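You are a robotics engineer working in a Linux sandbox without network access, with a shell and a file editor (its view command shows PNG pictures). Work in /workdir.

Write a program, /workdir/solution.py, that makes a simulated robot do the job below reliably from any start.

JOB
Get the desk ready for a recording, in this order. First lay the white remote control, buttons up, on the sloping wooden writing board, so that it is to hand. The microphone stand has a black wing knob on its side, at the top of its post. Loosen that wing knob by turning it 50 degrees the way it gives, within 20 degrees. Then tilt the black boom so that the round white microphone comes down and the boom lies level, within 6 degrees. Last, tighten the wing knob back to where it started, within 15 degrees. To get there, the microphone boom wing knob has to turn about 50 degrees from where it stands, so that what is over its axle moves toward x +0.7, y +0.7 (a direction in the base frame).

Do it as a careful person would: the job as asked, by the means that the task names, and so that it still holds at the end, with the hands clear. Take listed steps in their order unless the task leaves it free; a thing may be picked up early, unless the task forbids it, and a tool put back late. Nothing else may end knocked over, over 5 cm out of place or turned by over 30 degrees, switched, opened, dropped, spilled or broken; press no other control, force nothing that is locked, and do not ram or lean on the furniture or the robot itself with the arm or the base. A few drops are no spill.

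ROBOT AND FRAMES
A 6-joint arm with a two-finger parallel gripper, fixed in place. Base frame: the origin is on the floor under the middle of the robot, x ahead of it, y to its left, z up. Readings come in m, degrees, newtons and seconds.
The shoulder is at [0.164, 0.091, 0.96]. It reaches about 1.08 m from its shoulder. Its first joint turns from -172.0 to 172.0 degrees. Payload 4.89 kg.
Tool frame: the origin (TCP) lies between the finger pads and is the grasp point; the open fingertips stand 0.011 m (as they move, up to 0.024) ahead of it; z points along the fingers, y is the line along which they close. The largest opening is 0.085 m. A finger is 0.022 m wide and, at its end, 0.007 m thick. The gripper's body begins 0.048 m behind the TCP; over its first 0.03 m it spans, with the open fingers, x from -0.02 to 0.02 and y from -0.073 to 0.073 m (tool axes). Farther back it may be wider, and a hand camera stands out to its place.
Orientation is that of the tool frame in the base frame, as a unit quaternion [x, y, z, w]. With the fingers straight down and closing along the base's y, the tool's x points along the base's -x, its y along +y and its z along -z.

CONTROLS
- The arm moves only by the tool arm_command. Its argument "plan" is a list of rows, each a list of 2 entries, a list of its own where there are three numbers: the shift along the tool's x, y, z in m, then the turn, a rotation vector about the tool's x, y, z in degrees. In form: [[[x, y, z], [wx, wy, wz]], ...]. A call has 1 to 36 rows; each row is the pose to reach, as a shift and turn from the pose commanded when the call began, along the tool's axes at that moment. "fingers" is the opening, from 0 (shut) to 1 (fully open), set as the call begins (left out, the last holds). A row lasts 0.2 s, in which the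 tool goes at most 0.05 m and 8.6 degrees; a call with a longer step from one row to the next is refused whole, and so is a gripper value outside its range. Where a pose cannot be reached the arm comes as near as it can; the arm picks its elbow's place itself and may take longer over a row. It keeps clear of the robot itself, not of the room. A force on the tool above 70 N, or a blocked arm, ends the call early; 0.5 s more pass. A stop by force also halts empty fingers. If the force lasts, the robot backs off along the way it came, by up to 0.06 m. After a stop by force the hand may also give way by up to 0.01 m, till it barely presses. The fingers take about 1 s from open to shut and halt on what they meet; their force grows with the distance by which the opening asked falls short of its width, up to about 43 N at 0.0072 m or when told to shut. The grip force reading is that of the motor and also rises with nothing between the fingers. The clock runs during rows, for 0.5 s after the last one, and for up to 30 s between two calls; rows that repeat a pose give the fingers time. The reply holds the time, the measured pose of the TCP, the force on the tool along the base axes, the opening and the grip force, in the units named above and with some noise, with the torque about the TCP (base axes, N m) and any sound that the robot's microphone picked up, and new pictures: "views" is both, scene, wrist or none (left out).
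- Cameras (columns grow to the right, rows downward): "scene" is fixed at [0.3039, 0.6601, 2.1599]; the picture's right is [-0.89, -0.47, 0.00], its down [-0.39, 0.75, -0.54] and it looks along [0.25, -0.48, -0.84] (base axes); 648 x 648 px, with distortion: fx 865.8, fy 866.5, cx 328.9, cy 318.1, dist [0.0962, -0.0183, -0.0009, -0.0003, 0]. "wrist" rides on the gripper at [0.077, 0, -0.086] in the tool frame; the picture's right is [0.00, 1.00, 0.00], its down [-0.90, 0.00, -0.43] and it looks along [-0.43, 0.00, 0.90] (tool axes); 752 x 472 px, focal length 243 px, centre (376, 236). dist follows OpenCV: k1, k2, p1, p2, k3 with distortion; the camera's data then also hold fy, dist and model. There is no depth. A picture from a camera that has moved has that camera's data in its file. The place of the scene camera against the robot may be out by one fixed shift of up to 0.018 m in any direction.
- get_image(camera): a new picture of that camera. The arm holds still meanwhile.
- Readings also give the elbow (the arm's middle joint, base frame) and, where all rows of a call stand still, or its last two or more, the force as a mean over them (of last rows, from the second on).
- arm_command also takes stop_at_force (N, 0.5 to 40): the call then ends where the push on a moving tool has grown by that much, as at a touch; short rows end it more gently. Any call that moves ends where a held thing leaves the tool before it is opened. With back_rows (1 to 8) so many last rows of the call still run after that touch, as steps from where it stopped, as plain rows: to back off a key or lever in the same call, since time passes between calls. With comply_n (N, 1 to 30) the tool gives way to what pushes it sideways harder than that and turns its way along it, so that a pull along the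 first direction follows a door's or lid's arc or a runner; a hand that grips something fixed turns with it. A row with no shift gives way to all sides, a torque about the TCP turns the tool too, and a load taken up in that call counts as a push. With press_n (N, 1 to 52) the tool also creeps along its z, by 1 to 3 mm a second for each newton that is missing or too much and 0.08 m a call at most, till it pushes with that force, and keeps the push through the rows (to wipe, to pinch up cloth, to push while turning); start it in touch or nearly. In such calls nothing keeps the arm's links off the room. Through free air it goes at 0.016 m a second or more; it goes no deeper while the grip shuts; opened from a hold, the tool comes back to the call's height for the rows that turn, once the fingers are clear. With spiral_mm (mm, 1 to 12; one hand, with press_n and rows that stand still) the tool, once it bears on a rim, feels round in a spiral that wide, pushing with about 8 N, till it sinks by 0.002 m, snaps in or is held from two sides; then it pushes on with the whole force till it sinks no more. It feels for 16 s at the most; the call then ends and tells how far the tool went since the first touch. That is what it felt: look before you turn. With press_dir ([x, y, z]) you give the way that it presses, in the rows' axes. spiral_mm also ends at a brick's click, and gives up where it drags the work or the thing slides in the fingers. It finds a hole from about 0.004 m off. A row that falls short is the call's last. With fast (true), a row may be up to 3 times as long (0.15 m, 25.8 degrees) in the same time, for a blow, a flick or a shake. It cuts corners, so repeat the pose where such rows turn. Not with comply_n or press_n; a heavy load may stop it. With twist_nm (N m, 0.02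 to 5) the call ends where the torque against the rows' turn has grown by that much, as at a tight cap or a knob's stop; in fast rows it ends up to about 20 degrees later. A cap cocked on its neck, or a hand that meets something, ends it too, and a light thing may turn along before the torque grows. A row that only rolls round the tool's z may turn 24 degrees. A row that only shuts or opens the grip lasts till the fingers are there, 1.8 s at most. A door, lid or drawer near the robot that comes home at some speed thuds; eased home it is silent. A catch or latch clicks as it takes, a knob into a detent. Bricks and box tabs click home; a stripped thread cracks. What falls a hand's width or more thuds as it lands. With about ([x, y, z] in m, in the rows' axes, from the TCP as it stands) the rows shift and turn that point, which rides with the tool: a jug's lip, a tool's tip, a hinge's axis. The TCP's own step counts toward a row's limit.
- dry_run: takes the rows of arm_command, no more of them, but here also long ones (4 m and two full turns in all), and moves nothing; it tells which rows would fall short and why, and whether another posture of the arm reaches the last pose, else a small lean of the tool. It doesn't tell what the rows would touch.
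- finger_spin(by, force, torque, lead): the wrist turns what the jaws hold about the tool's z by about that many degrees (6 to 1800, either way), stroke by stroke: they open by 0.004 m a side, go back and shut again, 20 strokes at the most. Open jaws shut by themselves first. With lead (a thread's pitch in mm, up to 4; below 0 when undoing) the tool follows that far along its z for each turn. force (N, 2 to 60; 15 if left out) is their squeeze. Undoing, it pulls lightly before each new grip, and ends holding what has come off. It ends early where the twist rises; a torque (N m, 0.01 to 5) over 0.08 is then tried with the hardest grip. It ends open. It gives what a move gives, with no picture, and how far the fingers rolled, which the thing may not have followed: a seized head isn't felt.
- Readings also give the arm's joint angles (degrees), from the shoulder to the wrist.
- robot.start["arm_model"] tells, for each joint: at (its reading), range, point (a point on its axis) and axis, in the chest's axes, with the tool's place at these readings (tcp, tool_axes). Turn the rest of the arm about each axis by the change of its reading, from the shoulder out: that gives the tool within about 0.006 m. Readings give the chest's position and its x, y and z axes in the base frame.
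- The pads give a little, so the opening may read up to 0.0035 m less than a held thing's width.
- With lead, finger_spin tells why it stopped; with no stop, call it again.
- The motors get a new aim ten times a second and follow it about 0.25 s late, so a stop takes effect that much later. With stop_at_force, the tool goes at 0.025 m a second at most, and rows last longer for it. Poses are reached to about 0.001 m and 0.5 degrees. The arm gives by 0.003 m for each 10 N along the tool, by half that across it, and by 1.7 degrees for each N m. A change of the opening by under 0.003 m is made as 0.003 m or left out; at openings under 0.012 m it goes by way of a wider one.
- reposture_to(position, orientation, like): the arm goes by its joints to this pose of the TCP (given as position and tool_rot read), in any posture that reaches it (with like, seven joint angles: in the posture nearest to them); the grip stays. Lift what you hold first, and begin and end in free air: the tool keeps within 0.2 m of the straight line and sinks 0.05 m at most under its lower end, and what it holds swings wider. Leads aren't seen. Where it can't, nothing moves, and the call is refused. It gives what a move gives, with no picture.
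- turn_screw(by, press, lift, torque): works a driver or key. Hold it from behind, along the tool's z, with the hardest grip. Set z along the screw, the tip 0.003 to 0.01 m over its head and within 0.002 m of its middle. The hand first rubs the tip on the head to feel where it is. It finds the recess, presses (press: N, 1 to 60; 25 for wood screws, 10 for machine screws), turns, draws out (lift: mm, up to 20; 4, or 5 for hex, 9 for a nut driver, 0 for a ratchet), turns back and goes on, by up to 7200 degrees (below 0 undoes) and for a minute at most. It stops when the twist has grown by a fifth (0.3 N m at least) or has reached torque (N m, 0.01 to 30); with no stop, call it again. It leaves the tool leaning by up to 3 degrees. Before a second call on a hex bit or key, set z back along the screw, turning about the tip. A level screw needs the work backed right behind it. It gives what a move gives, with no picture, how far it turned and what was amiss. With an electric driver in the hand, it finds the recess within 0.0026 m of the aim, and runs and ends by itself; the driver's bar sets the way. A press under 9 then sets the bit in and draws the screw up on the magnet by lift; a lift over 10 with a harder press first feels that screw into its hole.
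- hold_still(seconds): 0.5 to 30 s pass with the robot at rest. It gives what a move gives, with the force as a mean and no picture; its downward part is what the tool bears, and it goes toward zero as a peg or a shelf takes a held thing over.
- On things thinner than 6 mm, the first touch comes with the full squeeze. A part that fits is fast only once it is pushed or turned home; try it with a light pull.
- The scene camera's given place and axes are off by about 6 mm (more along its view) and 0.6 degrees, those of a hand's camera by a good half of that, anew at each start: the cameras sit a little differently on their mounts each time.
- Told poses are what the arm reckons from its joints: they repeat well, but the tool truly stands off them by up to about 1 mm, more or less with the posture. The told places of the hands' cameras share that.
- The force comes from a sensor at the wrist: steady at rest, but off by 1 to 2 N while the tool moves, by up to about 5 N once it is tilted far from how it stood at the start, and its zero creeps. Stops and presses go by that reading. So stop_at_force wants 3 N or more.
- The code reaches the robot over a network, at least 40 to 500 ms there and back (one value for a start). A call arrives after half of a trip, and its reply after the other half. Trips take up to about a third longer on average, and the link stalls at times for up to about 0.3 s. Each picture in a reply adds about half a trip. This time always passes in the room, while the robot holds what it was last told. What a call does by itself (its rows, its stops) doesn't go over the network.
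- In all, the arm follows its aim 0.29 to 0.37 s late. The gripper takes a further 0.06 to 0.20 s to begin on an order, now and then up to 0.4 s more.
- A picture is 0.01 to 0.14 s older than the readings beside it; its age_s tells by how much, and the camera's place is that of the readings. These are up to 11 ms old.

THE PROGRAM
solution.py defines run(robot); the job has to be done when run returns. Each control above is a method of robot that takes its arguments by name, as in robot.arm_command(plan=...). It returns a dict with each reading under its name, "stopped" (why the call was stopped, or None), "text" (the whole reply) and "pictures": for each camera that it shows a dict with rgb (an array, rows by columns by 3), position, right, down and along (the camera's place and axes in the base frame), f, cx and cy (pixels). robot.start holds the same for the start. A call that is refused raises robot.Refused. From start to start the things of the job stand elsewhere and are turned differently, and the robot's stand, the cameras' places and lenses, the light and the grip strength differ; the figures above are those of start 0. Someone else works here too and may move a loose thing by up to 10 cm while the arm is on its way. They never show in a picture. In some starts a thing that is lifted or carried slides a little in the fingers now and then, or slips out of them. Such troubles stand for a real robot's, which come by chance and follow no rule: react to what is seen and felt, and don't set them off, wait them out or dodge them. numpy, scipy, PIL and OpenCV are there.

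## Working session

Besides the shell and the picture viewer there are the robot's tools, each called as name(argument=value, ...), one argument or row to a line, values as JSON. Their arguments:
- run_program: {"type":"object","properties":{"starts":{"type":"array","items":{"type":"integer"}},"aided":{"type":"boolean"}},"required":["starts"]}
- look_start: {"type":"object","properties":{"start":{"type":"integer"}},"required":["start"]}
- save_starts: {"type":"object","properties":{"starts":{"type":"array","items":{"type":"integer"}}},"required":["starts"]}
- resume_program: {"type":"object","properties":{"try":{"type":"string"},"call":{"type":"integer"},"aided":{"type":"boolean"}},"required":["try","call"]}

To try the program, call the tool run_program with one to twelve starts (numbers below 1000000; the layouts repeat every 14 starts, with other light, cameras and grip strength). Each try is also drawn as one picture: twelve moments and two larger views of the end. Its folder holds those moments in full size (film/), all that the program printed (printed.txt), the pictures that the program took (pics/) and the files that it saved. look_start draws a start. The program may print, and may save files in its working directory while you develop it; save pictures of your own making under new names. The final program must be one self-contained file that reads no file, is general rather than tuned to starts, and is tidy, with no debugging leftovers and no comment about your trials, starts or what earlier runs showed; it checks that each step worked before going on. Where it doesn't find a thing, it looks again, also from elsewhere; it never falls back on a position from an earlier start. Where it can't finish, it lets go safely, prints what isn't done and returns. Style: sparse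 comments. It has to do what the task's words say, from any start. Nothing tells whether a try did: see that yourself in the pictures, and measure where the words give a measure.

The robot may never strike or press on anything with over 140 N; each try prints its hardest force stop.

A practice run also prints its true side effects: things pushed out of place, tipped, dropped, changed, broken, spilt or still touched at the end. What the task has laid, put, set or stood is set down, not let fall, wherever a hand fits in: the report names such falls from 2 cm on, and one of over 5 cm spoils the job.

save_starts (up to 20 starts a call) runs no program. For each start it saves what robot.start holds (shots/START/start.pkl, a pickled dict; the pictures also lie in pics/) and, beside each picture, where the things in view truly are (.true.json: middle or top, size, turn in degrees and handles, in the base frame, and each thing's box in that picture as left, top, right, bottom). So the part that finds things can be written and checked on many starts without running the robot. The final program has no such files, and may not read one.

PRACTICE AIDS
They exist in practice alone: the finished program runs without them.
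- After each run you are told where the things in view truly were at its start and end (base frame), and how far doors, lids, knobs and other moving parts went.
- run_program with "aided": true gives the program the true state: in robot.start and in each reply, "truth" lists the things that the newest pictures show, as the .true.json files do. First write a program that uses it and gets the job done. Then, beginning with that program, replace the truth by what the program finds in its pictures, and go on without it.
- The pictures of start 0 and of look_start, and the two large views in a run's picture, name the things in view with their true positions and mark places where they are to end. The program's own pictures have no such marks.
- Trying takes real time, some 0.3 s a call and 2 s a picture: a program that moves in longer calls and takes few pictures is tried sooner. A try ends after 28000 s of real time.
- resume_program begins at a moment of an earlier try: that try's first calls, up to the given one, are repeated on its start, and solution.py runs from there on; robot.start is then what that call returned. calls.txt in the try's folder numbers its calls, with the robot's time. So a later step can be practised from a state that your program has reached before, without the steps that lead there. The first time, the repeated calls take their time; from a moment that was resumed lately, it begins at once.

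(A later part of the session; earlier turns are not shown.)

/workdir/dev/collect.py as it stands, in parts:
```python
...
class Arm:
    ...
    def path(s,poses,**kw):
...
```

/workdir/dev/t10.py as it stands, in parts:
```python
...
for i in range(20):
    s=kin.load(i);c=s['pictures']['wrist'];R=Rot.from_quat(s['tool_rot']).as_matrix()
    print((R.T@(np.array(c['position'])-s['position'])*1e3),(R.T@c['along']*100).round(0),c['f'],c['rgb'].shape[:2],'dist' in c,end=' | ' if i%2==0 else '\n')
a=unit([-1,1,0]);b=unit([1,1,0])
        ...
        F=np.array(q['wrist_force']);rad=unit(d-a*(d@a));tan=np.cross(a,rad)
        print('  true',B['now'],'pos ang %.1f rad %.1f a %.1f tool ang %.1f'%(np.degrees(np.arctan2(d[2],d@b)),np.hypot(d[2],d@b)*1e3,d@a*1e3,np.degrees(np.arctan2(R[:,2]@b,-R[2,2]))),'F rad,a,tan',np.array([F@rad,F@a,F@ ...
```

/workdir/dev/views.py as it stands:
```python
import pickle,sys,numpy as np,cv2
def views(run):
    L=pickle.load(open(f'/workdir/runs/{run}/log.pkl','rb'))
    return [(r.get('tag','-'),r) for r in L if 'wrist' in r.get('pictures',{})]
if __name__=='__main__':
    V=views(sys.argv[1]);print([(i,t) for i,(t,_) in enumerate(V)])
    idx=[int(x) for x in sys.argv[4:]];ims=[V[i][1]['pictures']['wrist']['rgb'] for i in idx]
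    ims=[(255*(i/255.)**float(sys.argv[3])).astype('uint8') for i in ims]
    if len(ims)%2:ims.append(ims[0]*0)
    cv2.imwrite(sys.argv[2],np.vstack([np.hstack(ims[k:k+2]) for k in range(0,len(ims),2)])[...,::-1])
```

```bash
mkdir -p /workdir/dev/parts; cd /workdir/dev; cat > parts/a_vision.py <<'E'
"""Lays the remote control on the writing board, then levels the microphone boom.

Things are found by fitting the outlines of simple shapes to the wrist camera's pictures.
Shapes are given in mm, everything else in m and degrees.
"""
import copy
import itertools

import cv2
import numpy as np
from scipy.spatial.transform import Rotation

X, Y, UP = np.eye(3)
STROKE = .085
CAMERA_MOUNT = np.array([.077, 0, -.086])
KNOB_TURN = 50
KNOB_HEADING = 45  # where the top of the knob goes as it is loosened


class Failure(Exception):
    pass


# Geometry

def unit(v):
    return np.asarray(v, float) / np.linalg.norm(v)


def rotation(vector):
    return cv2.Rodrigues(np.radians(np.asarray(vector, float)))[0]


def rotation_vector(matrix):
    return np.degrees(Rotation.from_matrix(matrix).as_rotvec())


def attitude(yaw, pitch=0, roll=0):
    return rotation(UP * yaw) @ rotation(Y * pitch) @ rotation(X * roll)


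def angles(matrix):
    return Rotation.from_matrix(matrix).as_euler('ZYX', degrees=True)


def lean(heading, angle):
    """Fingers down, their tips swung out toward the heading, the camera behind them."""
    return attitude(heading, 180 - angle)


def grid(*axes):
    return np.stack(np.meshgrid(*axes, indexing='ij'), -1).reshape(-1, len(axes))


def span(middle, reach, step):
    n = round(reach / step)
    return middle + step * np.arange(-n, n + 1)


# Shapes

def box(centre, half, radius=0):
    bulge = [unit(d) for d in itertools.product((0, .5, 1), repeat=3) if max(d) == 1]
    corner = np.array(half) - radius + radius * np.array(bulge if radius else bulge[:1])
    return (centre + grid(*[(-1, 1)] * 3)[:, None] * corner).reshape(-1, 3) / 1000


def slab(half, radius, axis, low, high):
    t = np.radians(np.arange(0, 91, 22.5))
    corner = np.array(half) - radius + radius * np.c_[np.cos(t), np.sin(t)]
    rim = (grid((-1, 1), (-1, 1))[:, None] * corner).reshape(-1, 2)
    return np.vstack([np.insert(rim, axis, h, 1) for h in (low, high)]) / 1000


def lathe(axis, *profile):
    t = np.linspace(0, 2 * np.pi, 24, endpoint=False)
    rings = [np.c_[np.full(24, s), r * np.cos(t), r * np.sin(t)] for s, r in profile]
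    return np.roll(np.vstack(rings), axis, 1) / 1000


class Thing:
    """Convex parts at a pose. Each part names the map in which it stands out, if any."""
    shape = []
    maps = []
    merged = True

    def __init__(self, pose):
        self.pose = np.array(pose, float)
        self.place = self.pose[:3]
        self.axes = self.frame()

    def frame(self):
        return attitude(*self.pose[3:6])

    def at(self, point):
        return self.place + np.asarray(point) @ self.axes.T

    def local(self, point):
        return (point - self.place) @ self.axes

    def parts(self):
        return [self.at(part) for part in self.shape]


class Pads(Thing):
    shape = ([slab((10.7, 25), 4.9, 1, s * 42.6, s * 51.4) - UP * .0141 for s in (-1, 1)]
             + [box((0, s * 53, -19), (13, 8, 13)) for s in (-1, 1)]
             + [box((0, s * 47, -38), (14, 6, 13)) for s in (-1, 1)])
    maps = ['dark'] * 2 + [None] * 4


class Board(Thing):
    """Origin in the middle of the top, x along it, y up the slope."""
    half = np.array([.2145, .1495])
    height = .042
    shape = [box((0, 0, -8), (214.5, 149.5, 8))]
    maps = ['yellow']
    rim = np.array([(x, y, 0) for x, y in grid(span(0, 1, .25), span(0, 1, .25))
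                    if (abs(x) == 1) != (abs(y) == 1)])
    pairs = rim * [*half, 0] + np.trunc(rim) * [[[-.02]], [[.025]]]

    def covers(self, points, margin):
        return (np.abs(self.local(points)[..., :2]) < self.half + margin).all(-1)

    def level_at(self, points):
        normal = self.axes[:, 2]
        return points[..., 2] - (points - self.place) @ normal / normal[2]


class Remote(Thing):
    """Origin in the middle of the underside, the keypad toward -x."""
    width = .041
    outline = [(-69, 8), (-66, 14.5), (-60, 19), (-52, 20.6), (62, 18.6), (67, 16.5), (69, 12)]
    shape = [np.array([(x, s * y, z) for x, y in outline for s in (-1, 1) for z in (11, 14)]) / 1000,
             lathe(2, (15.5, 1)) * [29, 17.3, 1] - X * .0335]
    maps = ['pale', 'keypad']
    merged = False
    pairs = np.array([[(x, s * 9, 15), (x, s * 33, 8)] for x in (-55, -30, 0, 30, 55) for s in (-1, 1)]
                     + [[(s * 57, y, 15), (s * 83, y, 8)] for s in (-1, 1) for y in (-8, 8)]
                     ).transpose(1, 0, 2) / 1000
    footprint = grid(span(0, .07, .035), (-.021, .021), (0,))


class Stand(Thing):
    """Pose: pivot, heading, boom tilt, knob angle. x is toward the microphone, y the knob's axle."""
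    height = .272
    knob = np.array([0, .0303, 0])
    knob_length = .031
    shaft_origin = np.array([0, -.0017, .0327])
    shaft_axes = attitude(-4.3, -2.2)
    boom = [lathe(0, (-144.7, 4.4), (-142.4, 11.7), (-134.4, 16), (-122, 16), (-100, 14.1), (-70, 9.8)),
            lathe(0, (-70, 7), (118, 7)), box((0, 0, 0), (42, 12.8, 12.9), 3.7),
            lathe(0, (60.5, 13), (73.4, 13)), lathe(2, (0, 5), (25, 5)) + X * .064,
            lathe(0, (118, 11), (200, 11)), box((-1, 0, -18), (17, 6, 10))]
    wing = box((0, 0, 0), (15.5, 5.7, 7.5), 4.1) + knob
    post = [lathe(1, (-12, 15.9), (12, 15.9)), lathe(2, (-70, 9.7), (0, 9.7)),
            lathe(2, (-65.4, 16.4), (-132, 19), (-160, 10.9)), lathe(2, (-245, 11.9), (-160, 11.9)),
            lathe(1, (0, 4), (26, 4)), slab((90, 59), 28, 2, -272, -250) + X * .0254]
    maps = ['dark'] * 4 + [None] * 3 + ['dark'] * 5 + [None] * 2
    wing_part = 7
    post_pairs = np.array(
        [[(0, 0, z), (35 * x, 35 * y, z)] for z in (-50, -100, -135, -190)
         for x, y in ((1, 0), (-1, 0), (0, 1), (0, -1))]
        + [[(25 + 65 * x, 38 * y, -250), (25 + 112 * x, 80 * y, -265)]
           for x, y in grid((-1, 0, 1), (-1, 0, 1)) if x or y]).transpose(1, 0, 2) / 1000
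    boom_pairs = np.array([[(x, 0, 0), (x, s * 32, 0)] for s in (-1, 1)
                           for x in (-130, -110, -85, -55, -25, 25, 67, 125)]).transpose(1, 0, 2) / 1000

    def __init__(self, pose):
        super().__init__(pose)
        self.heading, self.tilt, self.turned = self.pose[3:]
        self.axle = self.axes[:, 1]
        self.shaft = self.axes @ rotation(-Y * self.tilt) @ self.shaft_axes

    def frame(self):
        return attitude(self.pose[3])

    def on_boom(self, points):
        return self.at(rotation(-Y * self.tilt) @ self.shaft_origin) + points @ self.shaft.T

    def parts(self):
        wing = self.wing @ rotation(Y * self.turned).T
        return [self.on_boom(part) for part in self.boom] + [self.at(part) for part in [wing] + self.post]


# Vision

def tool_pose(reply):
    return np.array(reply['position'], float), Rotation.from_quat(reply['tool_rot']).as_matrix()


class View:
    """A wrist picture as feature maps, scaled so that a clear edge is a step of about 1."""

    def __init__(self, reply):
        picture = reply['pictures']['wrist']
        self.tcp, self.tool = tool_pose(reply)
        self.origin = self.tcp + self.tool @ CAMERA_MOUNT
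        self.axes = np.c_[picture['right'], picture['down'], picture['along']]
        self.focal, self.centre = picture['f'], np.array([picture['cx'], picture['cy']])
        r, g, b = cv2.split(cv2.GaussianBlur(np.asarray(picture['rgb'], np.float32), (0, 0), .7))
        grey = (r + g + b) / 3
        self.unmasked = {'dark': -grey / 70, 'ink': -np.log(r + 10) / .7, 'keypad': -r / 70,
                         'pale': np.maximum(2 * b - r, 0) / 90,
                         'yellow': cv2.GaussianBlur((g - (r + b) / 2) / (grey + 20), (0, 0), .8) / .07}
        hidden = self.gripper_mask(grey.shape, reply['grip_width'])
        self.maps = {name: np.where(hidden, np.float32('nan'), m) for name, m in self.unmasked.items()}

    def gripper_mask(self, size, opening):
        def pixels(points):
            return self.project(self.tcp + points @ self.tool.T, np.zeros(6))[0].astype(np.int32)

        mask = np.zeros(size, np.uint8)
        for side in (-1, 1):
            finger = box((0, side * (opening * 500 + 8), -12), (12, 8, 28 if opening > .08 else 36))
            cv2.fillConvexPoly(mask, cv2.convexHull(pixels(finger)), 1)
        mask[pixels(UP * .006)[1] + 25:] = 1
        return cv2.dilate(mask, np.ones((25, 25), np.uint8)) > 0

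    def in_tool_frame(self):
        view = copy.copy(self)
        view.origin, view.axes, view.maps = CAMERA_MOUNT, self.tool.T @ self.axes, self.unmasked
        return view

    def project(self, points, mount_error):
        local = ((points - self.origin) @ self.axes - mount_error[:3]) @ rotation(mount_error[3:])
        return self.focal * local[..., :2] / np.maximum(local[..., 2:], 1e-3) + self.centre, local[..., 2]

    def sample(self, name, pixels):
        """NaN where the picture ends or the gripper is in the way."""
        flat = np.clip(pixels, -9, 9999).astype(np.float32).reshape(len(pixels), -1, 2)
        return cv2.remap(self.maps[name], flat, None, cv2.INTER_LINEAR,
                         borderValue=np.nan).reshape(pixels.shape[:-1])


def outward_normals(polygon):
    sides = np.roll(polygon, -1, 0) - polygon
    lengths = np.linalg.norm(sides, axis=1) + 1e-9
    return np.c_[sides[:, 1], -sides[:, 0]] / lengths[:, None], lengths


class Trace:
    """Points along a thing's outline in one view, each with its distance to the nearest edge."""

    def __init__(self, thing, view, mount_error, radius):
        self.view = view
        hulls, first = {}, 0
        for n, part in enumerate(thing.parts()):
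            pixels, depth = view.project(part, mount_error)
            if depth.min() > .015:
                corners = cv2.convexHull(pixels.astype(np.float32), returnPoints=False)[:, 0]
                hulls[n] = corners + first, pixels[corners], *outward_normals(pixels[corners])
            first += len(part)
        rows = [np.zeros((0, 7))]
        for n, (corners, polygon, normals, lengths) in hulls.items():
            if thing.maps[n] is None:
                continue
            ends = np.cumsum(lengths)
            along = np.arange(.5, ends[-1], max(3, ends[-1] / 400))
            if not len(along):
                continue
            i = np.searchsorted(ends, along)
            j = (i + 1) % len(corners)
            share = 1 - (ends[i] - along) / lengths[i]
            pixels = polygon[i] + share[:, None] * (polygon[j] - polygon[i])
            offset, seen = self.edges(thing.maps[n], pixels, normals[i], radius)
            for m, (_, other, other_normals, _) in hulls.items():
                if thing.merged and m != n:
                    outside = (pixels + 2 * normals[i]) @ other_normals.T - (other * other_normals).sum(1)
                    seen &= outside.max(1) > .5
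            rows.append(np.c_[np.full(len(i), n), corners[i], corners[j], share, normals[i], offset][seen])
        rows = np.vstack(rows)
        self.part, self.first, self.second = rows[:, :3].T.astype(int)
        self.share, self.normals, self.offset = rows[:, 3:4], rows[:, 4:6], rows[:, 6]

    def edges(self, name, pixels, normals, radius):
        steps = np.arange(-radius - 2.5, radius + 2.6, .5)
        lines = pixels[:, None] + steps[:, None] * normals[:, None]
        sideways = (normals[:, ::-1] * [-1, 1])[:, None]
        profile = sum(self.view.sample(name, lines + k * sideways) for k in (-1, 0, 1)) / 3
        inside, outside, steps = profile[:, :-10], profile[:, 10:], steps[5:-5]
        drop = np.nan_to_num(profile[:, 3:-7] - profile[:, 7:-3])
        before, here, after = drop[:, :-2], drop[:, 1:-1], drop[:, 2:]
        peak = ((here > .14) & (here >= before) & (here >= after)
                & (inside - outside > .28 * np.abs(outside))[:, 1:-1])
        steps = steps[1:-1]
        merit = np.where(peak, np.sqrt(np.abs(here)) * np.exp(-.5 * (steps / radius) ** 2), 0)
        exact = steps + .25 * np.clip((before - after) / np.minimum(before - 2 * here + after, -1e-6), -1, 1)
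        offset = exact[np.arange(len(pixels)), merit.argmax(1)]
        return np.where(peak.any(1), offset, np.nan), np.isfinite(profile).all(1)

    def shifts(self, corners, mount_error):
        first, second = (self.view.project(corners[k], mount_error)[0] for k in (self.first, self.second))
        return ((first + self.share * (second - first)) * self.normals).sum(1)

    def hits(self, part=None):
        hit = np.abs(self.offset) < 1.2
        return hit if part is None else hit[self.part == part]


class Eye:
    """Finds things in views, and learns how the camera really sits on the hand."""

    def __init__(self):
        self.mount_error = np.zeros(6)

    def agreement(self, thing, views, part=None):
        hits = np.concatenate([Trace(thing, v, self.mount_error, 2).hits(part) for v in views])
        return hits.sum() / max(len(hits), 15)

    def fit(self, thing, views, spread, radii, mount_spread=(0, 0)):
        """The pose, near that of the thing given, at which its outline lies on the pictures' edges."""
        kind = type(thing)
        prior = np.r_[self.mount_error, thing.pose]
        spread = np.r_[np.repeat(mount_spread, 3), spread]
        probes = np.diag(spread)[spread > 0]
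        state = np.zeros(len(probes))
        for radius in radii:
            x = prior + state @ probes
            nearby = [(np.vstack(kind(y[6:]).parts()), y[:6]) for y in [x, *(x + probes / 1000)]]
            slopes, offsets = [], []
            for view in views:
                trace = Trace(kind(x[6:]), view, x[:6], radius)
                found = np.isfinite(trace.offset)
                shifts = np.array([trace.shifts(*case)[found] for case in nearby])
                slopes.append((shifts[1:] - shifts[0]).T * 1000)
                offsets.append(trace.offset[found])
            slopes, offsets = np.vstack(slopes), np.concatenate(offsets)
            step, scale = np.zeros(len(state)), max(.5, radius / 4)
            for _ in range(6):
                weights = (1 + ((offsets - slopes @ step) / scale) ** 2) ** -1.5 / (2.5 * scale) ** 2
                step = np.linalg.solve(np.eye(len(state)) + slopes.T @ (slopes * weights[:, None]),
                                       slopes.T @ (weights * offsets) - state)
            state += step
        x = prior + state @ probes
        return kind(x[6:]), x[:6]

    def calibrate(self, views):
        views = [view.in_tool_frame() for view in views]
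        self.mount_error = self.fit(Pads(np.zeros(6)), views, np.zeros(6),
                                    (14, 14, 10, 8, 5, 3, 2, 2), (.003, .35))[1]

    def contrast(self, views, name, pairs, places, attitudes):
        """For each attitude and place, how much the inner point of each pair outshines the outer one."""
        scores = np.zeros((len(attitudes), len(places)))
        for (n, axes), view, i in itertools.product(enumerate(attitudes), views, range(0, len(places), 4000)):
            points = places[i:i + 4000, None, None] + pairs @ axes.T
            values = view.sample(name, view.project(points, self.mount_error)[0])
            scores[n, i:i + 4000] += np.nan_to_num(np.clip(values[:, 0] - values[:, 1], -1, 1)).mean(1)
        return scores / len(views)

    def candidates(self, views, name, pairs, places, yaws, count, slope=(0, 0)):
        scores = self.contrast(views, name, pairs, places, [attitude(yaw, *slope) for yaw in yaws])
        for _ in range(count):
            n, i = np.unravel_index(scores.argmax(), scores.shape)
            yield places[i], yaws[n]
            scores[:, np.linalg.norm(places - places[i], axis=1) < .05] = -1

    def find_stand(self, views, tilt, turned):
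        places = grid(span(.7, .42, .012), span(0, .72, .012), span(1, .1, .02))
        rough = self.contrast(views, 'ink', Stand.post_pairs, places, [attitude(KNOB_HEADING)])[0]
        places = places[np.argsort(-rough)[:3000]]
        boom_pairs = Stand([0, 0, 0, 0, tilt, 0]).on_boom(Stand.boom_pairs)
        pairs = np.concatenate([Stand.post_pairs, boom_pairs], 1)
        for place, yaw in self.candidates(views, 'ink', pairs, places, span(KNOB_HEADING, 48, 6), 3):
            stand = self.fit(Stand([*place, yaw, tilt, turned]), views,
                             (.015, .015, .02, 6, 5, 0), (10, 8, 6, 4, 3, 2, 2))[0]
            if min(self.agreement(stand, [view]) for view in views) > .3:
                return stand
        return None

    def find_board(self, views, desk):
        places = grid(span(.8, .5, .015), span(0, .8, .015), [desk + Board.height])
        for place, yaw in self.candidates(views, 'yellow', Board.pairs, places, np.arange(0, 180, 6), 2):
            board = self.fit(Board([*place, yaw, 0, 0]), views,
                             (.03, .03, .01, 6, 2, 10), (14, 12, 9, 6, 4, 3, 2, 2))[0]
            if self.agreement(board, views) > .45:
                if board.axes[2, 1] < 0:
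                    board = Board([*board.place, *angles(board.axes @ attitude(180))])
                return board
        return None

    def follow_board(self, view, board):
        """The board as it was, unless the view shows it clearly better somewhere else."""
        before = self.agreement(board, [view])
        if before > .5:
            return board
        places = board.place + grid(span(0, .12, .01), span(0, .12, .01), [0])
        yaws = span(board.pose[3], 35, 5)
        place, yaw = next(self.candidates([view], 'yellow', Board.pairs, places, yaws, 1, board.pose[4:]))
        moved = self.fit(Board([*place, yaw, *board.pose[4:]]), [view],
                         (.02, .02, .001, 5, .3, .3), (30, 22, 15, 10, 6, 4, 3, 2))[0]
        return moved if self.agreement(moved, [view]) > max(.4, before + .2) else board

    def remote_agreement(self, remote, view):
        """Low unless both the body and the keypad are seen, so the buttons are up."""
        return min(self.agreement(remote, [view], part) for part in (0, 1))

    def find_remote(self, view, desk, board, near=None):
        middle, reach = ((.75, 0), (.45, .7)) if near is None else (near, (.13, .13))
        places = grid(span(middle[0], reach[0], .008), span(middle[1], reach[1], .008), [desk])
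        places[:, 2] = np.where(board.covers(places, 0), board.level_at(places), desk)
        for place, yaw in self.candidates([view], 'pale', Remote.pairs, places, np.arange(0, 180, 10), 3):
            support = board.axes if board.covers(place, 0) else np.eye(3)
            radius = view.focal * .012 / np.linalg.norm(place - view.origin)
            radii = np.geomspace(max(radius, 4), 2, 8).round()
            fits = []
            for end in (0, 180):
                axes = support @ attitude(yaw + end - angles(support)[0])
                fits.append(self.fit(Remote([*place, *angles(axes)]), [view],
                                     (.01, .01, .004, 8, 3, 2), radii)[0])
            remote = max(fits, key=lambda r: self.remote_agreement(r, view))
            if self.remote_agreement(remote, view) > .35:
                return remote
        return None
E
cat > tv.py <<'E'
import sys,time;sys.path.insert(0,'parts')
from a_vision import *
from views import views
np.set_printoptions(precision=1,suppress=True,linewidth=190)
U=np.array([1e3]*3+[1]*3)
for r in ['005_start3','005_start7','005_start20','005_start27','005_start32']:
    W=views(r);V={}
    for t,q in W[::-1]:V[t]=q
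    T={a['name']:a for k in('V2','V1') for a in V[k]['truth']}
    vs=[View(V[k]) for k in('V2','V1')];E=Eye();t0=time.time()
    E.calibrate([View(W[0][1])]+vs);print(r,'cal',E.mount_error*U,round(time.time()-t0,1))
    s=E.find_stand(vs,25,0);print('  stand',(s.place-T['microphone boom']['pivot'])*1e3,s.pose[3:],[round(E.agreement(s,[v]),2) for v in vs],round(time.time()-t0,1))
    desk=s.place[2]-s.height
    b=E.find_board(vs,desk);B=T['wooden writing slope'];print('  board',(b.place-B['centre'])*1e3,b.pose[3:]-[B['yaw'],0,0],[round(E.agreement(b,[v]),2) for v in vs],round(time.time()-t0,1))
    for k in('V2','V1','H1','H2','H3','L','C','P1','P2'):
        v=View(V[k]);R=[a for a in V[k]['truth'] if 'remote' in a['name']][0];m=E.find_remote(v,desk,b,None if k[0]=='V' else R['centre'][:2])
        print('   ',k,None if m is None else ((m.at(UP*.008)-R['centre'])*1e3,angles(m.axes)-[R['yaw']-90,0,0],[round(E.agreement(m,[v],p),2) for p in(0,1)]),'board',round(E.agreement(b,[v]),2),len(Trace(b,v,E.mount_error,2).offset),round(time.time()-t0,1))
E
python3 tv.py 2>&1 | sed 's/np.float64//g; s/array//g'
```

```text
005_start3 cal [ 0.7 -0.4 -1.8 -0.1 -0.1 -0.3] 0.1
  stand [-1.3 -1.1  1.3] [45.4 24.3  0. ] [(0.83), (0.9)] 1.3
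  board [-6.1  3.8 12.6] [ 0.4  1.2 10.7] [(0.84), (0.95)] 2.8
    V2 (([-2.5,  1.6,  1.8]), ([ 0.1,  0.6, -0. ]), [(1.0), (0.42)]) board 0.84 197 3.3
    V1 (([-2.5,  0.6,  1.5]), ([-0.2,  0.4,  0.1]), [(1.0), (0.44)]) board 0.95 149 3.9
    H1 (([ 0.2,  1.2, -1.2]), ([-0.1, -0.1, -0.5]), [(0.61), (0.8)]) board 0.35 98 3.9
    H2 (([0. , 0.5, 0.4]), ([-0. ,  0.4,  0. ]), [(0.89), (0.88)]) board 0.0 27 4.0
    H3 (([0.6, 0.5, 0.1]), ([ 0.2, -0.1,  0.1]), [(0.76), (0.9)]) board 0.0 0 4.1
    L None board 0.0 0 4.3
    C None board 0.0 61 4.5
    P1 (([ 0.4,  0. , -0.3]), ([-0.3,  0. , 11.4]), [(0.81), (0.93)]) board 0.01 252 4.5
    P2 (([-1.3,  4.4,  4.7]), ([-0.6,  1.5, 11.4]), [(0.76), (0.59)]) board 0.26 219 4.6
005_start7 cal [ 3.6  1.8  0.1 -0.   0.2 -0.1] 0.1
  stand [ 2.6  1.1 -1.6] [44.8 25.2  0. ] [(0.74), (0.73)] 1.1
  board [-1.7  2.6 13.4] [-0.2  1.2  9.9] [(0.76), (0.7)] 2.4
    V2 None board 0.76 205 3.1
    V1 (([ 1.7,  0.3, -1.1]), ([-0.5,  0.2,  0.1]), [(1.0), (0.4)]) board 0.7 183 3.7
    H1 (([ 0.7,  1.5, -2.5]), ([-0.3, -0.5, -0.2]), [(0.59), (0.78)]) board 0.07 128 3.7
    H2 (([ 0.2,  0.6, -0. ]), ([-0.2,  0.2, -0.2]), [(0.91), (0.89)]) board 0.01 100 3.8
    H3 (([ 0.7,  0.3, -0.1]), ([-0.1, -0.3,  0.1]), [(0.77), (0.9)]) board 0.0 0 3.9
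    L None board 0.0 0 4.1
    C None board 0.02 66 4.3
    P1 (([0.8, 0. , 0.6]), ([-0.6,  0.1, 10.1]), [(0.84), (0.4)]) board 0.0 253 4.3
    P2 None board 0.47 216 4.4
005_start20 cal [ 2.4 -1.7 -2.5 -0.1  0.  -0.2] 0.1
  stand [-4.  -2.3 -0.9] [45.8 23.5  0. ] [(0.85), (0.91)] 1.0
  board [-6.1  0.5 10. ] [0.6 0.8 9.9] [(0.81), (0.89)] 2.4
    V2 None board 0.81 187 3.0
    V1 None board 0.89 151 3.6
    H1 (([-0.5,  0.4, -2.1]), ([-0.3, -0.5, -0.4]), [(0.61), (0.78)]) board 0.21 168 3.6
    H2 (([-0.6, -0.1,  0.6]), ([0.1, 0.6, 0. ]), [(0.86), (0.87)]) board 0.27 130 3.7
    H3 (([ 0.2, -0.1,  0.7]), ([0.2, 0.2, 0.1]), [(0.77), (0.84)]) board 0.06 65 3.8
    L None board 0.13 55 4.0
    C None board 0.07 110 4.1
    P1 (([-0.1,  0.5,  0. ]), ([ 0.3,  0.3, 10.7]), [(0.85), (0.5)]) board 0.07 272 4.2
    P2 None board 0.6 214 4.3
005_start27 cal [ 3.4  1.  -0.1 -0.1  0.2  0.2] 0.1
  stand [-0.2 -1.2 -1.7] [45.  24.5  0. ] [(0.93), (0.75)] 1.0
  board [-5.2  1.2 13.8] [0.3 1.  9.5] [(0.85), (0.71)] 2.3
    V2 None board 0.85 185 3.0
    V1 None board 0.71 172 3.7
    H1 (([-0.2,  0. , -2.7]), ([-0.4, -0.4, -0.5]), [(0.6), (0.78)]) board 0.01 104 3.8
    H2 (([-0.9,  0.1,  0.4]), ([-0.2,  0.6,  0.1]), [(0.86), (0.88)]) board 0.06 51 3.9
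    H3 (([-0.3,  0.6, -0.3]), ([-0. ,  0. ,  0.2]), [(0.75), (0.89)]) board 0.0 0 4.0
    L None board 0.0 0 4.1
    C None board 0.01 72 4.3
    P1 (([-0.4,  0. , -0.3]), ([-0.1,  0.3, 10.3]), [(0.84), (0.78)]) board 0.0 261 4.4
    P2 None board 0.4 219 4.5
005_start32 cal [-0.6 -0.8 -1.9  0.   0.  -0.2] 0.1
  stand [ 2.  -0.5 -0.4] [45.  24.5  0. ] [(0.86), (0.92)] 1.1
  board [-8.3 -3.1 16.1] [ 0.1  1.7 10.8] [(0.98), (0.98)] 2.4
    V2 None board 0.98 175 3.0
    V1 None board 0.98 135 3.6
    H1 (([ 1.1,  0. , -1.2]), ([-0.6, -0.6, -0.4]), [(0.6), (0.8)]) board 0.1 126 3.6
    H2 (([ 0.3, -0.6,  1.3]), ([-0.5,  0.1, -0.4]), [(0.9), (0.87)]) board 0.02 59 3.7
    H3 (([ 0.7, -0.7,  1. ]), ([-0.4, -0.5, -0.3]), [(0.76), (0.84)]) board 0.0 24 3.8
    L None board 0.0 11 4.0
    C None board 0.0 141 4.2
    P1 (([-0.6, -0.9,  2.2]), ([-0. ,  0.3, 11.3]), [(0.78), (0.9)]) board 0.02 252 4.3
    P2 None board 0.15 211 4.4
```

```bash
cd /workdir/dev; cat > dr.py <<'E'
import sys;sys.path.insert(0,'/workdir/dev/parts')
import numpy as np,cv2
def draw(mod,E,rgb,v,things,k=1,g=1):
    im=cv2.resize((255*(np.asarray(rgb)/255)**g).astype(np.uint8),None,fx=k,fy=k,interpolation=cv2.INTER_CUBIC)
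    for th in things:
        t=mod.Trace(th,v,E.mount_error,2);C=np.vstack(th.parts())
        a,b=(v.project(C[i],E.mount_error)[0] for i in(t.first,t.second));P=a+t.share*(b-a)
        for p,h in zip(P,t.hits()):cv2.circle(im,tuple(np.round((p+.5)*k-.5).astype(int).tolist()),1,(0,200,0) if h else (255,0,0),-1)
    return im
E
cat > tb.py <<'E'
import sys,time;sys.path.insert(0,'parts')
from a_vision import *
import a_vision as M
from views import views
from dr import draw
np.set_printoptions(precision=1,suppress=True,linewidth=190)
class B2(Board):
    def frame(s):return attitude(*s.pose[3:6])
    def parts(s):
        l,w,t,r=s.pose[6:];return [s.at(box((0,0,-t/2),(l,w,t/2),r))]
ims=[]
for r in ['005_start3','005_start7','005_start20','005_start27','005_start32']:
    W=views(r);V={}
    for t,q in W[::-1]:V[t]=q
    T={a['name']:a for k in('V2','V1') for a in V[k]['truth']}
    vs=[View(V[k]) for k in('V2','V1')];E=Eye()
    E.calibrate([View(W[0][1])]+vs);b=E.find_board(vs,.707);B=T['wooden writing slope']
    ks=['V2','V1','H1','H2','P1','P2','C'];vs=[View(V[k]) for k in ks]
    b=E.fit(B2([*b.pose,214.5,149.5,16,3]),vs,(.01,.01,.01,2,2,2,3,3,4,1),(14,12,10,8,6,4,3,2,2))[0]
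    print((b.place-B['centre'])*1e3,b.pose[3:6]-[B['yaw'],0,0],b.pose[6:],[round(float(E.agreement(b,[v])),2) for v in vs])
    if r[-2:] in('t3','27'):ims.append(np.hstack([draw(M,E,V[ks[i]]['pictures']['wrist']['rgb'],vs[i],[b]) for i in(2,3)]));ims.append(np.hstack([draw(M,E,V[ks[i]]['pictures']['wrist']['rgb'],vs[i],[b]) for i in(4,5)]))
cv2.imwrite('/workdir/m0.png',np.vstack(ims)[...,::-1])
E
python3 tb.py
```

```text
[-0.2  1.3  8. ] [ 0.1  0.3 10.8] [213.2 151.   17.5   2.6] [0.82, 0.86, 0.92, 0.48, 0.75, 0.79, 0.73]
[ 1.3 -0.1  6.4] [-0.3 -0.5  9.6] [213.6 153.6  19.1   3.8] [0.87, 0.98, 0.82, 0.39, 0.84, 0.59, 0.87]
[-0.4  0.5  6.7] [ 0.7  0.1 10.1] [213.8 150.9  20.    3.1] [0.77, 0.51, 0.82, 0.17, 0.77, 0.76, 0.73]
[ 0.5 -0.9  6.8] [ 0.1 -0.3  9.9] [214.4 151.2  14.8   2.8] [0.7, 0.69, 0.77, 0.75, 0.47, 0.51, 0.86]
[-2.8 -2.6 11.1] [-0.3 -0.2 11. ] [213.1 151.8  11.2   5.1] [0.79, 0.88, 0.86, 0.3, 0.98, 0.83, 0.91]
```

View /workdir/m0.png

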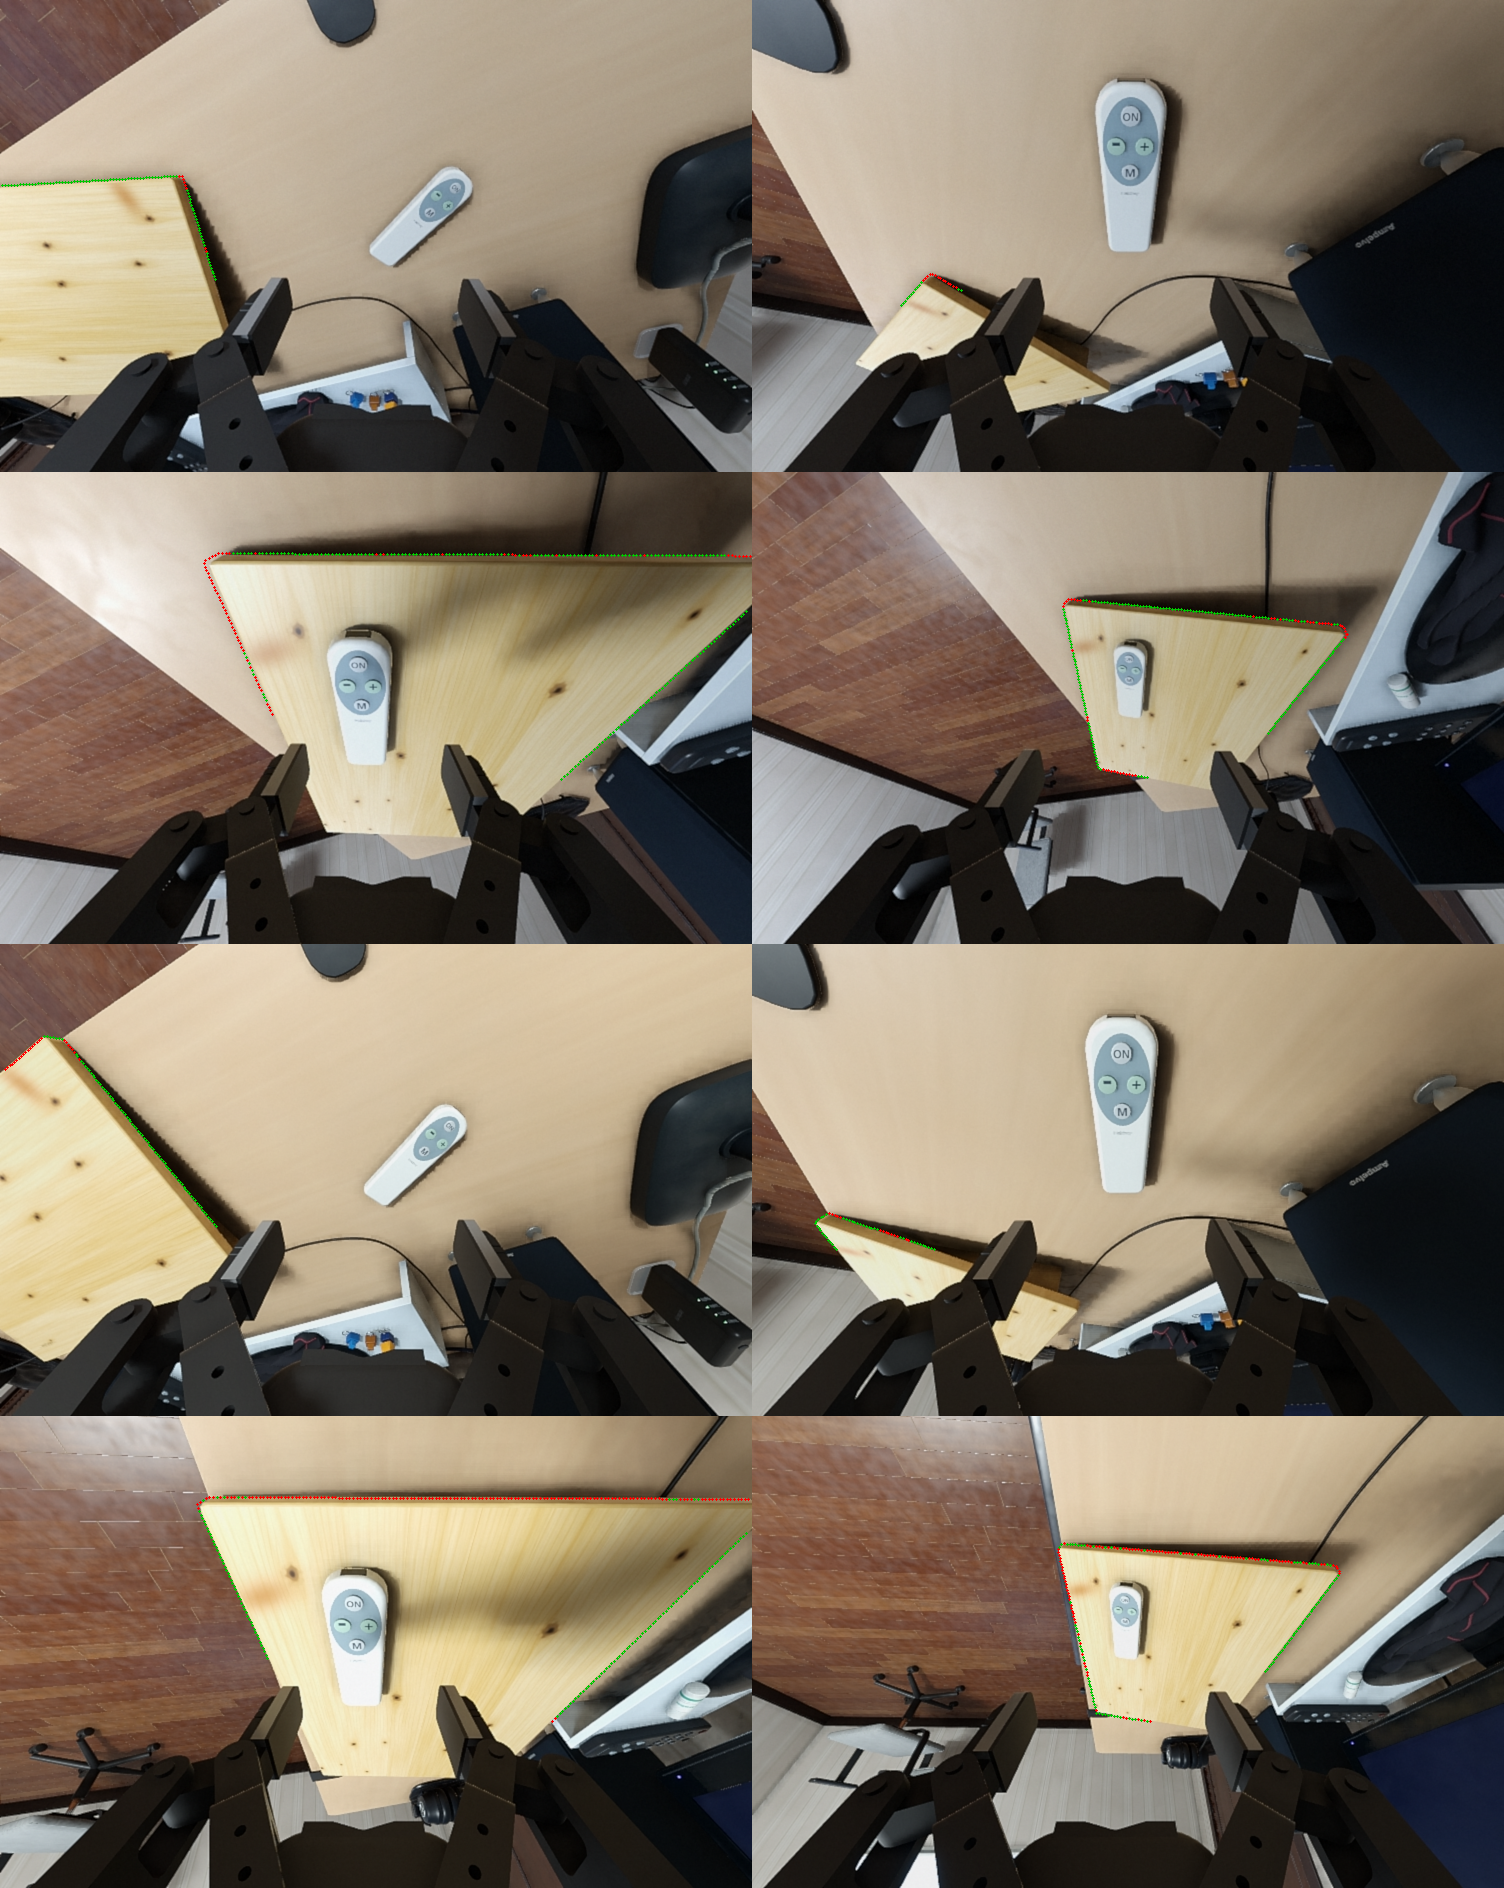

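```bash
cd /workdir/dev; python3 - <<'E'
s=open('parts/a_vision.py').read()
s=s.replace("""'keypad': -r / 70,""","""'keypad': (120 - r) / 70,""")
s=s.replace("""cv2.GaussianBlur((g - (r + b) / 2) / (grey + 20), (0, 0), .8) / .07}""","""cv2.GaussianBlur((g - (r + b) / 2) / (grey + 120), (0, 0), .8) / .045}""")
s=s.replace("""    half = np.array([.2145, .1495])
    height = .042
    shape = [box((0, 0, -8), (214.5, 149.5, 8))]
    maps = ['yellow']
    rim = np.array([(x, y, 0) for x, y in grid(span(0, 1, .25), span(0, 1, .25))
""","""    half = np.array([.2145, .15])
    height = .0415
    slope = 10
    shape = [box((0, 0, -7), (214.5, 150, 7), 2)]
    maps = ['yellow']
    rim = np.array([(x, y, 0) for x, y in grid(span(0, 1, .125), span(0, 1, .125))
""")
a=s.index("    def find_board");b=s.index("    def remote_agreement")
s=s[:a]+'''    def find_board(self, views, desk):
        places = grid(span(.8, .5, .02), span(0, .8, .02), [desk + Board.height])
        for place, yaw in self.candidates(views, 'yellow', Board.pairs, places, np.arange(0, 180, 6), 2):
            fits = [self.fit(Board([*place, yaw + end, 0, Board.slope]), views,
                             (.03, .03, .001, 6, .3, .5), (14, 12, 9, 6, 4, 3, 2, 2))[0] for end in (0, 180)]
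            board = max(fits, key=lambda b: self.agreement(b, views))
            if min(self.agreement(board, [view]) for view in views) > .45:
                return board
        return None

    def board_support(self, board, view):
        """How many points of the board's rim the view bears out, and how many it denies."""
        inner, outer = view.sample('yellow', view.project(board.at(Board.pairs), self.mount_error)[0])
        return (inner - outer > .3).sum(), (inner - outer < .3).sum()

    def follow_board(self, view, board):
        """The board as it was, unless the view denies that and shows it somewhere else."""
        agree, deny = self.board_support(board, view)
        if deny < max(4, agree / 2):
            return board
        places = board.place + grid(span(0, .12, .01), span(0, .12, .01), [0])
        yaws = span(board.pose[3], 30, 5)
        place, yaw = next(self.candidates([view], 'yellow', Board.pairs, places, yaws, 1, board.pose[4:]))
        moved = self.fit(Board([*place, yaw, *board.pose[4:]]), [view],
                         (.02, .02, 0, 5, 0, 0), (30, 22, 15, 10, 6, 4, 3, 2))[0]
        return moved if np.subtract(*self.board_support(moved, view)) > max(agree - deny, 0) + 5 else board

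'''+s[b:]
s+='''
    def measure_stand(self, stand, views):
        """The stand anew from close views, or None if they do not show it about where it was."""
        pose = stand.pose.copy()
        stand, self.mount_error = self.fit(stand, views, (.005, .005, .003, 3, 4, 0),
                                           (14, 10, 8, 5, 3, 2, 2), (.0005, .15))
        trials = [Stand([*stand.pose[:5], angle]) for angle in span(pose[5], 88, 8)]
        stand = max(trials, key=lambda s: self.agreement(s, views, Stand.wing_part))
        stand = self.fit(stand, views, (.001, .001, .001, 1, 1, 10), (3, 2, 2))[0]
        return stand if min(self.agreement(stand, [view]) for view in views) > .3 else None
'''
open('parts/a_vision.py','w').write(s)
E
sed -i "s/'board',round(E.agreement(b,\[v\]),2),len(Trace(b,v,E.mount_error,2).offset)/'board',*E.board_support(b,v),E.follow_board(v,b) is b/" tv.py
cat >> tv.py <<'E'
    SV=[(t,q) for t,q in W if t in('T1','T2','Y','X')]
    for i,(tl,kn) in enumerate([(25,0),(25,50),(0,50),(0,0)]):
        qs=[q for t,q in SV[4*i:4*i+4]];vs=[View(q) for q in qs];T={a['name']:a for q in qs for a in q['truth']}
        s=E.measure_stand(Stand([*s.pose[:4],tl+3,kn+20]),vs)
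        print('   st',(s.place-T['microphone boom']['pivot'])*1e3,s.pose[3:],[a['now'] for a in T.values() if 'now' in a],[round(E.agreement(s,[v]),2) for v in vs],'wing',[round(E.agreement(s,[v],7),2) for v in vs],'other',round(max(E.agreement(Stand([*s.pose[:5],s.turned+d]),vs,7) for d in range(25,160,5)),2),round(E.agreement(s,vs,7),2))
E
python3 tv.py 2>&1 | sed 's/np.float64//g; s/array//g; s/[()]//g' | grep -v ' H[12] '
```

```text
005_start3 cal [ 0.7 -0.4 -1.8 -0.1 -0.1 -0.3] 0.0
  stand [-1.3 -1.1  1.3] [45.4 24.3  0. ] [0.83, 0.9] 1.0
  board [-3.1  2.2  8. ] [360.1   0.4  10.5] [0.95, 0.97] 2.6
    V2 [-2.3,  1.6,  1.7], [ 0.2,  0.8, -0. ], [1.0, 0.84] board 58 0 True 3.1
    V1 [-2.2,  0.6,  1.4], [0. , 0.6, 0.1], [1.0, 0.78] board 53 0 True 3.5
    H3 [0.4, 0.7, 0.3], [0.1, 0.2, 0.2], [0.77, 1.0] board 0 0 True 3.7
    L None board 0 0 True 3.9
    C None board 5 1 True 4.0
    P1 [ 0.6, -0.4, -0.8], [-0.3, -0.2, 11.1], [0.81, 1.0] board 21 3 True 4.1
    P2 [ 0.7, -1. , -1.5], [-0.6,  0.2, 10.9], [0.85, 0.97] board 41 1 True 4.1
   st [0.6 0.  0.3] [44.9 24.9 -0.7] [0.0, 25.0, -0.0, -0.0, 0.0, -0.0, 0.0] [0.95, 0.63, 0.65, 0.82] wing [0.2, 0.82, 1.0, 1.0] other 0.38 0.94
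   st [ 0.4 -0.3 -0.2] [44.9 24.8 50.4] [50.0, 24.9, 0.1, -0.1, 0.0, -0.0, 0.0] [0.82, 0.66, 0.65, 0.95] wing [0.47, 1.0, 0.89, 0.0] other 0.35 0.93
   st [0.7 0.4 0.1] [46.   0.1 50. ] [50.0, -0.0, 1.6, -0.3, 0.0, -0.0] [0.99, 0.59, 0.56, 0.88] wing [0.0, 0.84, 1.0, 0.53] other 0.41 0.91
   st [ 0.5  0.3 -0. ] [45.5 -0.1  0.6] [0.0, -0.0, 1.1, -0.3, 0.0, -0.0] [0.88, 0.54, 0.61, 0.98] wing [1.0, 1.0, 0.82, 0.13] other 0.42 0.94
005_start7 cal [ 3.6  1.8  0.1 -0.   0.2 -0.1] 0.0
  stand [ 2.6  1.1 -1.6] [44.8 25.2  0. ] [0.74, 0.73] 0.9
  board [-0.9 -1.8  5.5] [360.1  -0.3  10.3] [0.81, 0.78] 2.2
    V2 [ 0.6,  0.6, -0.8], [ 0. ,  0.7, -0.1], [1.0, 0.86] board 60 0 True 2.7
    V1 [ 1.8,  0.3, -1.3], [-0.3,  0.2,  0.1], [1.0, 0.8] board 60 0 True 3.1
    H3 [ 0.7,  0.4, -0. ], [-0.1, -0.2,  0. ], [0.77, 1.0] board 0 0 True 3.3
    L None board 0 0 True 3.5
    C None board 6 0 True 3.6
    P1 [ 1.6, -0.4, -0.5], [-0.7, -0.3, 10.2], [0.85, 1.0] board 24 0 True 3.7
    P2 [ 2.3, -1.4, -1.6], [-0.5, -0.1, 10.5], [0.92, 0.94] board 42 0 True 3.8
   st [ 1.  -0.4 -0.1] [44.8 25.   0.8] [0.0, 25.0, -0.0, -0.0, 0.0, -0.0, 0.0] [0.95, 0.65, 0.64, 0.79] wing [0.0, 0.91, 1.0, 1.0] other 0.39 0.97
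   st [ 0.7 -0.4 -0.1] [45.  25.  48.7] [49.6, 25.0, 0.1, -0.1, -0.0, -0.0, 0.0] [0.81, 0.65, 0.63, 0.96] wing [0.6, 1.0, 0.79, 0.0] other 0.35 0.91
   st [ 0.5 -0.8 -0.3] [46.1 -0.1 47.9] [49.6, -0.0, 1.9, -0.2, -0.0, -0.0] [0.95, 0.6, 0.56, 0.88] wing [0.0, 0.74, 0.94, 0.67] other 0.36 0.87
   st [ 0.5 -0.9 -0.3] [45.6 -0.1  2.2] [0.0, -0.0, 1.4, -0.3, -0.0, -0.0] [0.86, 0.53, 0.6, 0.96] wing [1.0, 0.94, 0.82, 0.0] other 0.39 0.92
005_start20 cal [ 2.4 -1.7 -2.5 -0.1  0.  -0.2] 0.0
  stand [-4.  -2.3 -0.9] [45.8 23.5  0. ] [0.85, 0.91] 0.8
  board [-4.4 -0.2  7.2] [360.6   0.2  10.1] [0.87, 0.91] 2.2
    V2 [-3. , -1.5, -0.4], [-0.5,  0.6,  0.1], [1.0, 0.72] board 60 0 True 2.6
    V1 [-5.2, -2.1, -0.3], [-0.3,  0.6,  0.1], [0.92, 0.78] board 56 0 True 3.0
    H3 [ 0.1, -0.1,  0.7], [0.1, 0.4, 0.2], [0.77, 1.0] board 0 2 True 3.2
    L None board 1 1 True 3.3
    C None board 7 0 True 3.5
    P1 [-0.2,  0.5,  0. ], [ 0.4,  0.3, 10.6], [0.83, 1.0] board 24 0 True 3.5
    P2 [-1.2,  1.4, -0.3], [ 0.4,  0.7, 10.5], [0.9, 0.94] board 43 0 True 3.6
   st [0.6 0.1 0.1] [44.9 24.9 -0.3] [0.0, 25.0, -0.0, -0.0, 0.0, 0.0, -0.0] [0.95, 0.65, 0.6, 0.84] wing [0.2, 0.86, 1.0, 1.0] other 0.39 0.95
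   st [0.4 0.2 0.1] [44.9 24.8 49.6] [49.9, 24.9, -0.0, -0.1, 0.0, -0.0, 0.0] [0.84, 0.61, 0.64, 0.96] wing [0.47, 1.0, 0.79, 0.0] other 0.36 0.91
   st [-0.2  0.2  0.7] [45.8 -0.1 48.9] [49.9, -0.0, 1.5, -0.2, 0.0, 0.0, -0.0] [0.97, 0.63, 0.56, 0.84] wing [0.0, 0.79, 0.95, 0.6] other 0.38 0.89
   st [-0.1  0.2  1.2] [45.5  0.1  0.4] [0.0, -0.0, 1.3, -0.3, 0.0, -0.0, 0.0] [0.86, 0.54, 0.61, 0.98] wing [1.0, 1.0, 0.86, 0.2] other 0.39 0.95
005_start27 cal [ 3.4  1.  -0.1 -0.1  0.2  0.2] 0.0
  stand [-0.2 -1.2 -1.7] [45.  24.5  0. ] [0.93, 0.75] 0.9
  board [-2.5 -4.1  6.2] [360.4  -0.1  10. ] [0.82, 0.77] 2.4
    V2 [-2. , -3.2, -1.2], [-0.2,  0.8, -0.1], [1.0, 0.8] board 55 0 True 2.9
    V1 [-2.2, -3. , -1.2], [-0.4,  0.6,  0.1], [1.0, 0.75] board 60 0 True 3.3
    H3 [-0.5,  0.7, -0.2], [-0.1,  0.2,  0.1], [0.75, 1.0] board 0 0 True 3.5
    L None board 0 0 True 3.7
    C None board 7 0 True 3.8
    P1 [-0.1, -0.3, -0.8], [-0.1,  0.1, 10.1], [0.83, 1.0] board 25 0 True 3.9
    P2 [-0. , -1.3, -2. ], [-0.1,  0.2, 10.1], [0.92, 0.91] board 43 0 True 4.0
   st [0.4 0.1 0.1] [44.9 24.9 -0.2] [0.0, 25.0, -0.0, -0.0, 0.0, -0.0, 0.0] [0.96, 0.65, 0.66, 0.82] wing [0.0, 0.83, 1.0, 1.0] other 0.4 0.93
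   st [-0.1  0.3  0.2] [45.1 24.9 49.6] [49.9, 25.0, 0.2, -0.1, -0.0, -0.0, 0.0] [0.81, 0.65, 0.66, 0.96] wing [0.47, 1.0, 0.84, 0.0] other 0.38 0.93
   st [0.1 0.3 0.2] [45.9 -0.1 49.3] [49.9, -0.0, 1.5, -0.2, 0.0, -0.0] [0.98, 0.61, 0.56, 0.85] wing [0.0, 0.84, 1.0, 0.6] other 0.4 0.92
   st [0.3 0.5 0.2] [45.5 -0.1  0. ] [0.1, -0.0, 1.1, -0.3, 0.0, -0.0] [0.89, 0.55, 0.62, 0.98] wing [1.0, 0.94, 0.86, 0.0] other 0.46 0.93
005_start32 cal [-0.6 -0.8 -1.9  0.   0.  -0.2] 0.0
  stand [ 2.  -0.5 -0.4] [45.  24.5  0. ] [0.86, 0.92] 1.0
  board [-3.  -5.2  6.8] [359.6   0.3  10.2] [0.8, 0.79] 2.6
    V2 [-0.4, -3.3,  0.4], [-0.5,  0.5,  0. ], [1.0, 0.78] board 60 0 True 3.1
    V1 [ 0.5, -2.4,  0.1], [-0.4,  0.3, -0.1], [0.69, 0.72] board 52 0 True 3.6
    H3 [-0. , -0.4,  1.3], [-0.5,  0.2,  0.3], [0.76, 1.0] board 0 0 True 3.8
    L None board 0 0 True 3.9
    C None board 3 3 True 4.1
    P1 [-0.1, -1.4,  1.5], [-0. , -0.1, 10.6], [0.83, 1.0] board 20 4 True 4.1
    P2 [ 0.3, -3. ,  0.7], [-0.2,  0.1, 10.5], [0.82, 0.94] board 20 21 False 4.3
   st [ 0.7 -1.   1. ] [44.8 25.2 -0.1] [0.0, 25.0, -0.0, -0.0, 0.0, -0.0, 0.0] [0.96, 0.65, 0.61, 0.79] wing [0.2, 0.91, 1.0, 0.95] other 0.46 0.95
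   st [ 0.4 -2.   1. ] [44.8 25.1 50.9] [50.1, 24.9, 0.1, -0.1, 0.0, -0.0, 0.0] [0.78, 0.61, 0.64, 0.97] wing [0.53, 1.0, 0.85, 0.0] other 0.41 0.94
   st [ 0.9 -1.3  1. ] [45.8  0.1 51.5] [50.1, -0.0, 1.4, -0.2, 0.0, -0.0, 0.0] [0.98, 0.58, 0.58, 0.84] wing [0.0, 0.86, 1.0, 0.53] other 0.42 0.92
   st [ 1.1 -1.5  1. ] [45.4  0.2 -0.3] [0.1, -0.0, 1.0, -0.3, 0.0, -0.0] [0.83, 0.56, 0.57, 0.96] wing [0.95, 0.94, 0.86, 0.2] other 0.45 0.92
```

```bash
cd /workdir/dev; cat > tb2.py <<'E'
import sys,time;sys.path.insert(0,'parts')
from a_vision import *
from views import views
rows=[]
for r,ks in [('005_start32',['P2','C']),('005_start20',['L','C'])]:
    V={}
    for t,q in views(r)[::-1]:V[t]=q
    for k in ks:
        v=View(V[k]);m=np.nan_to_num(v.maps['yellow'],nan=-1)
        rows.append(np.hstack([V[k]['pictures']['wrist']['rgb'],cv2.applyColorMap(np.clip((m+1)*60,0,255).astype(np.uint8),cv2.COLORMAP_TURBO)[...,::-1]]))
cv2.imwrite('/workdir/m0.png',np.vstack(rows)[...,::-1])
E
python3 tb2.py
```

```text
(no output)
```

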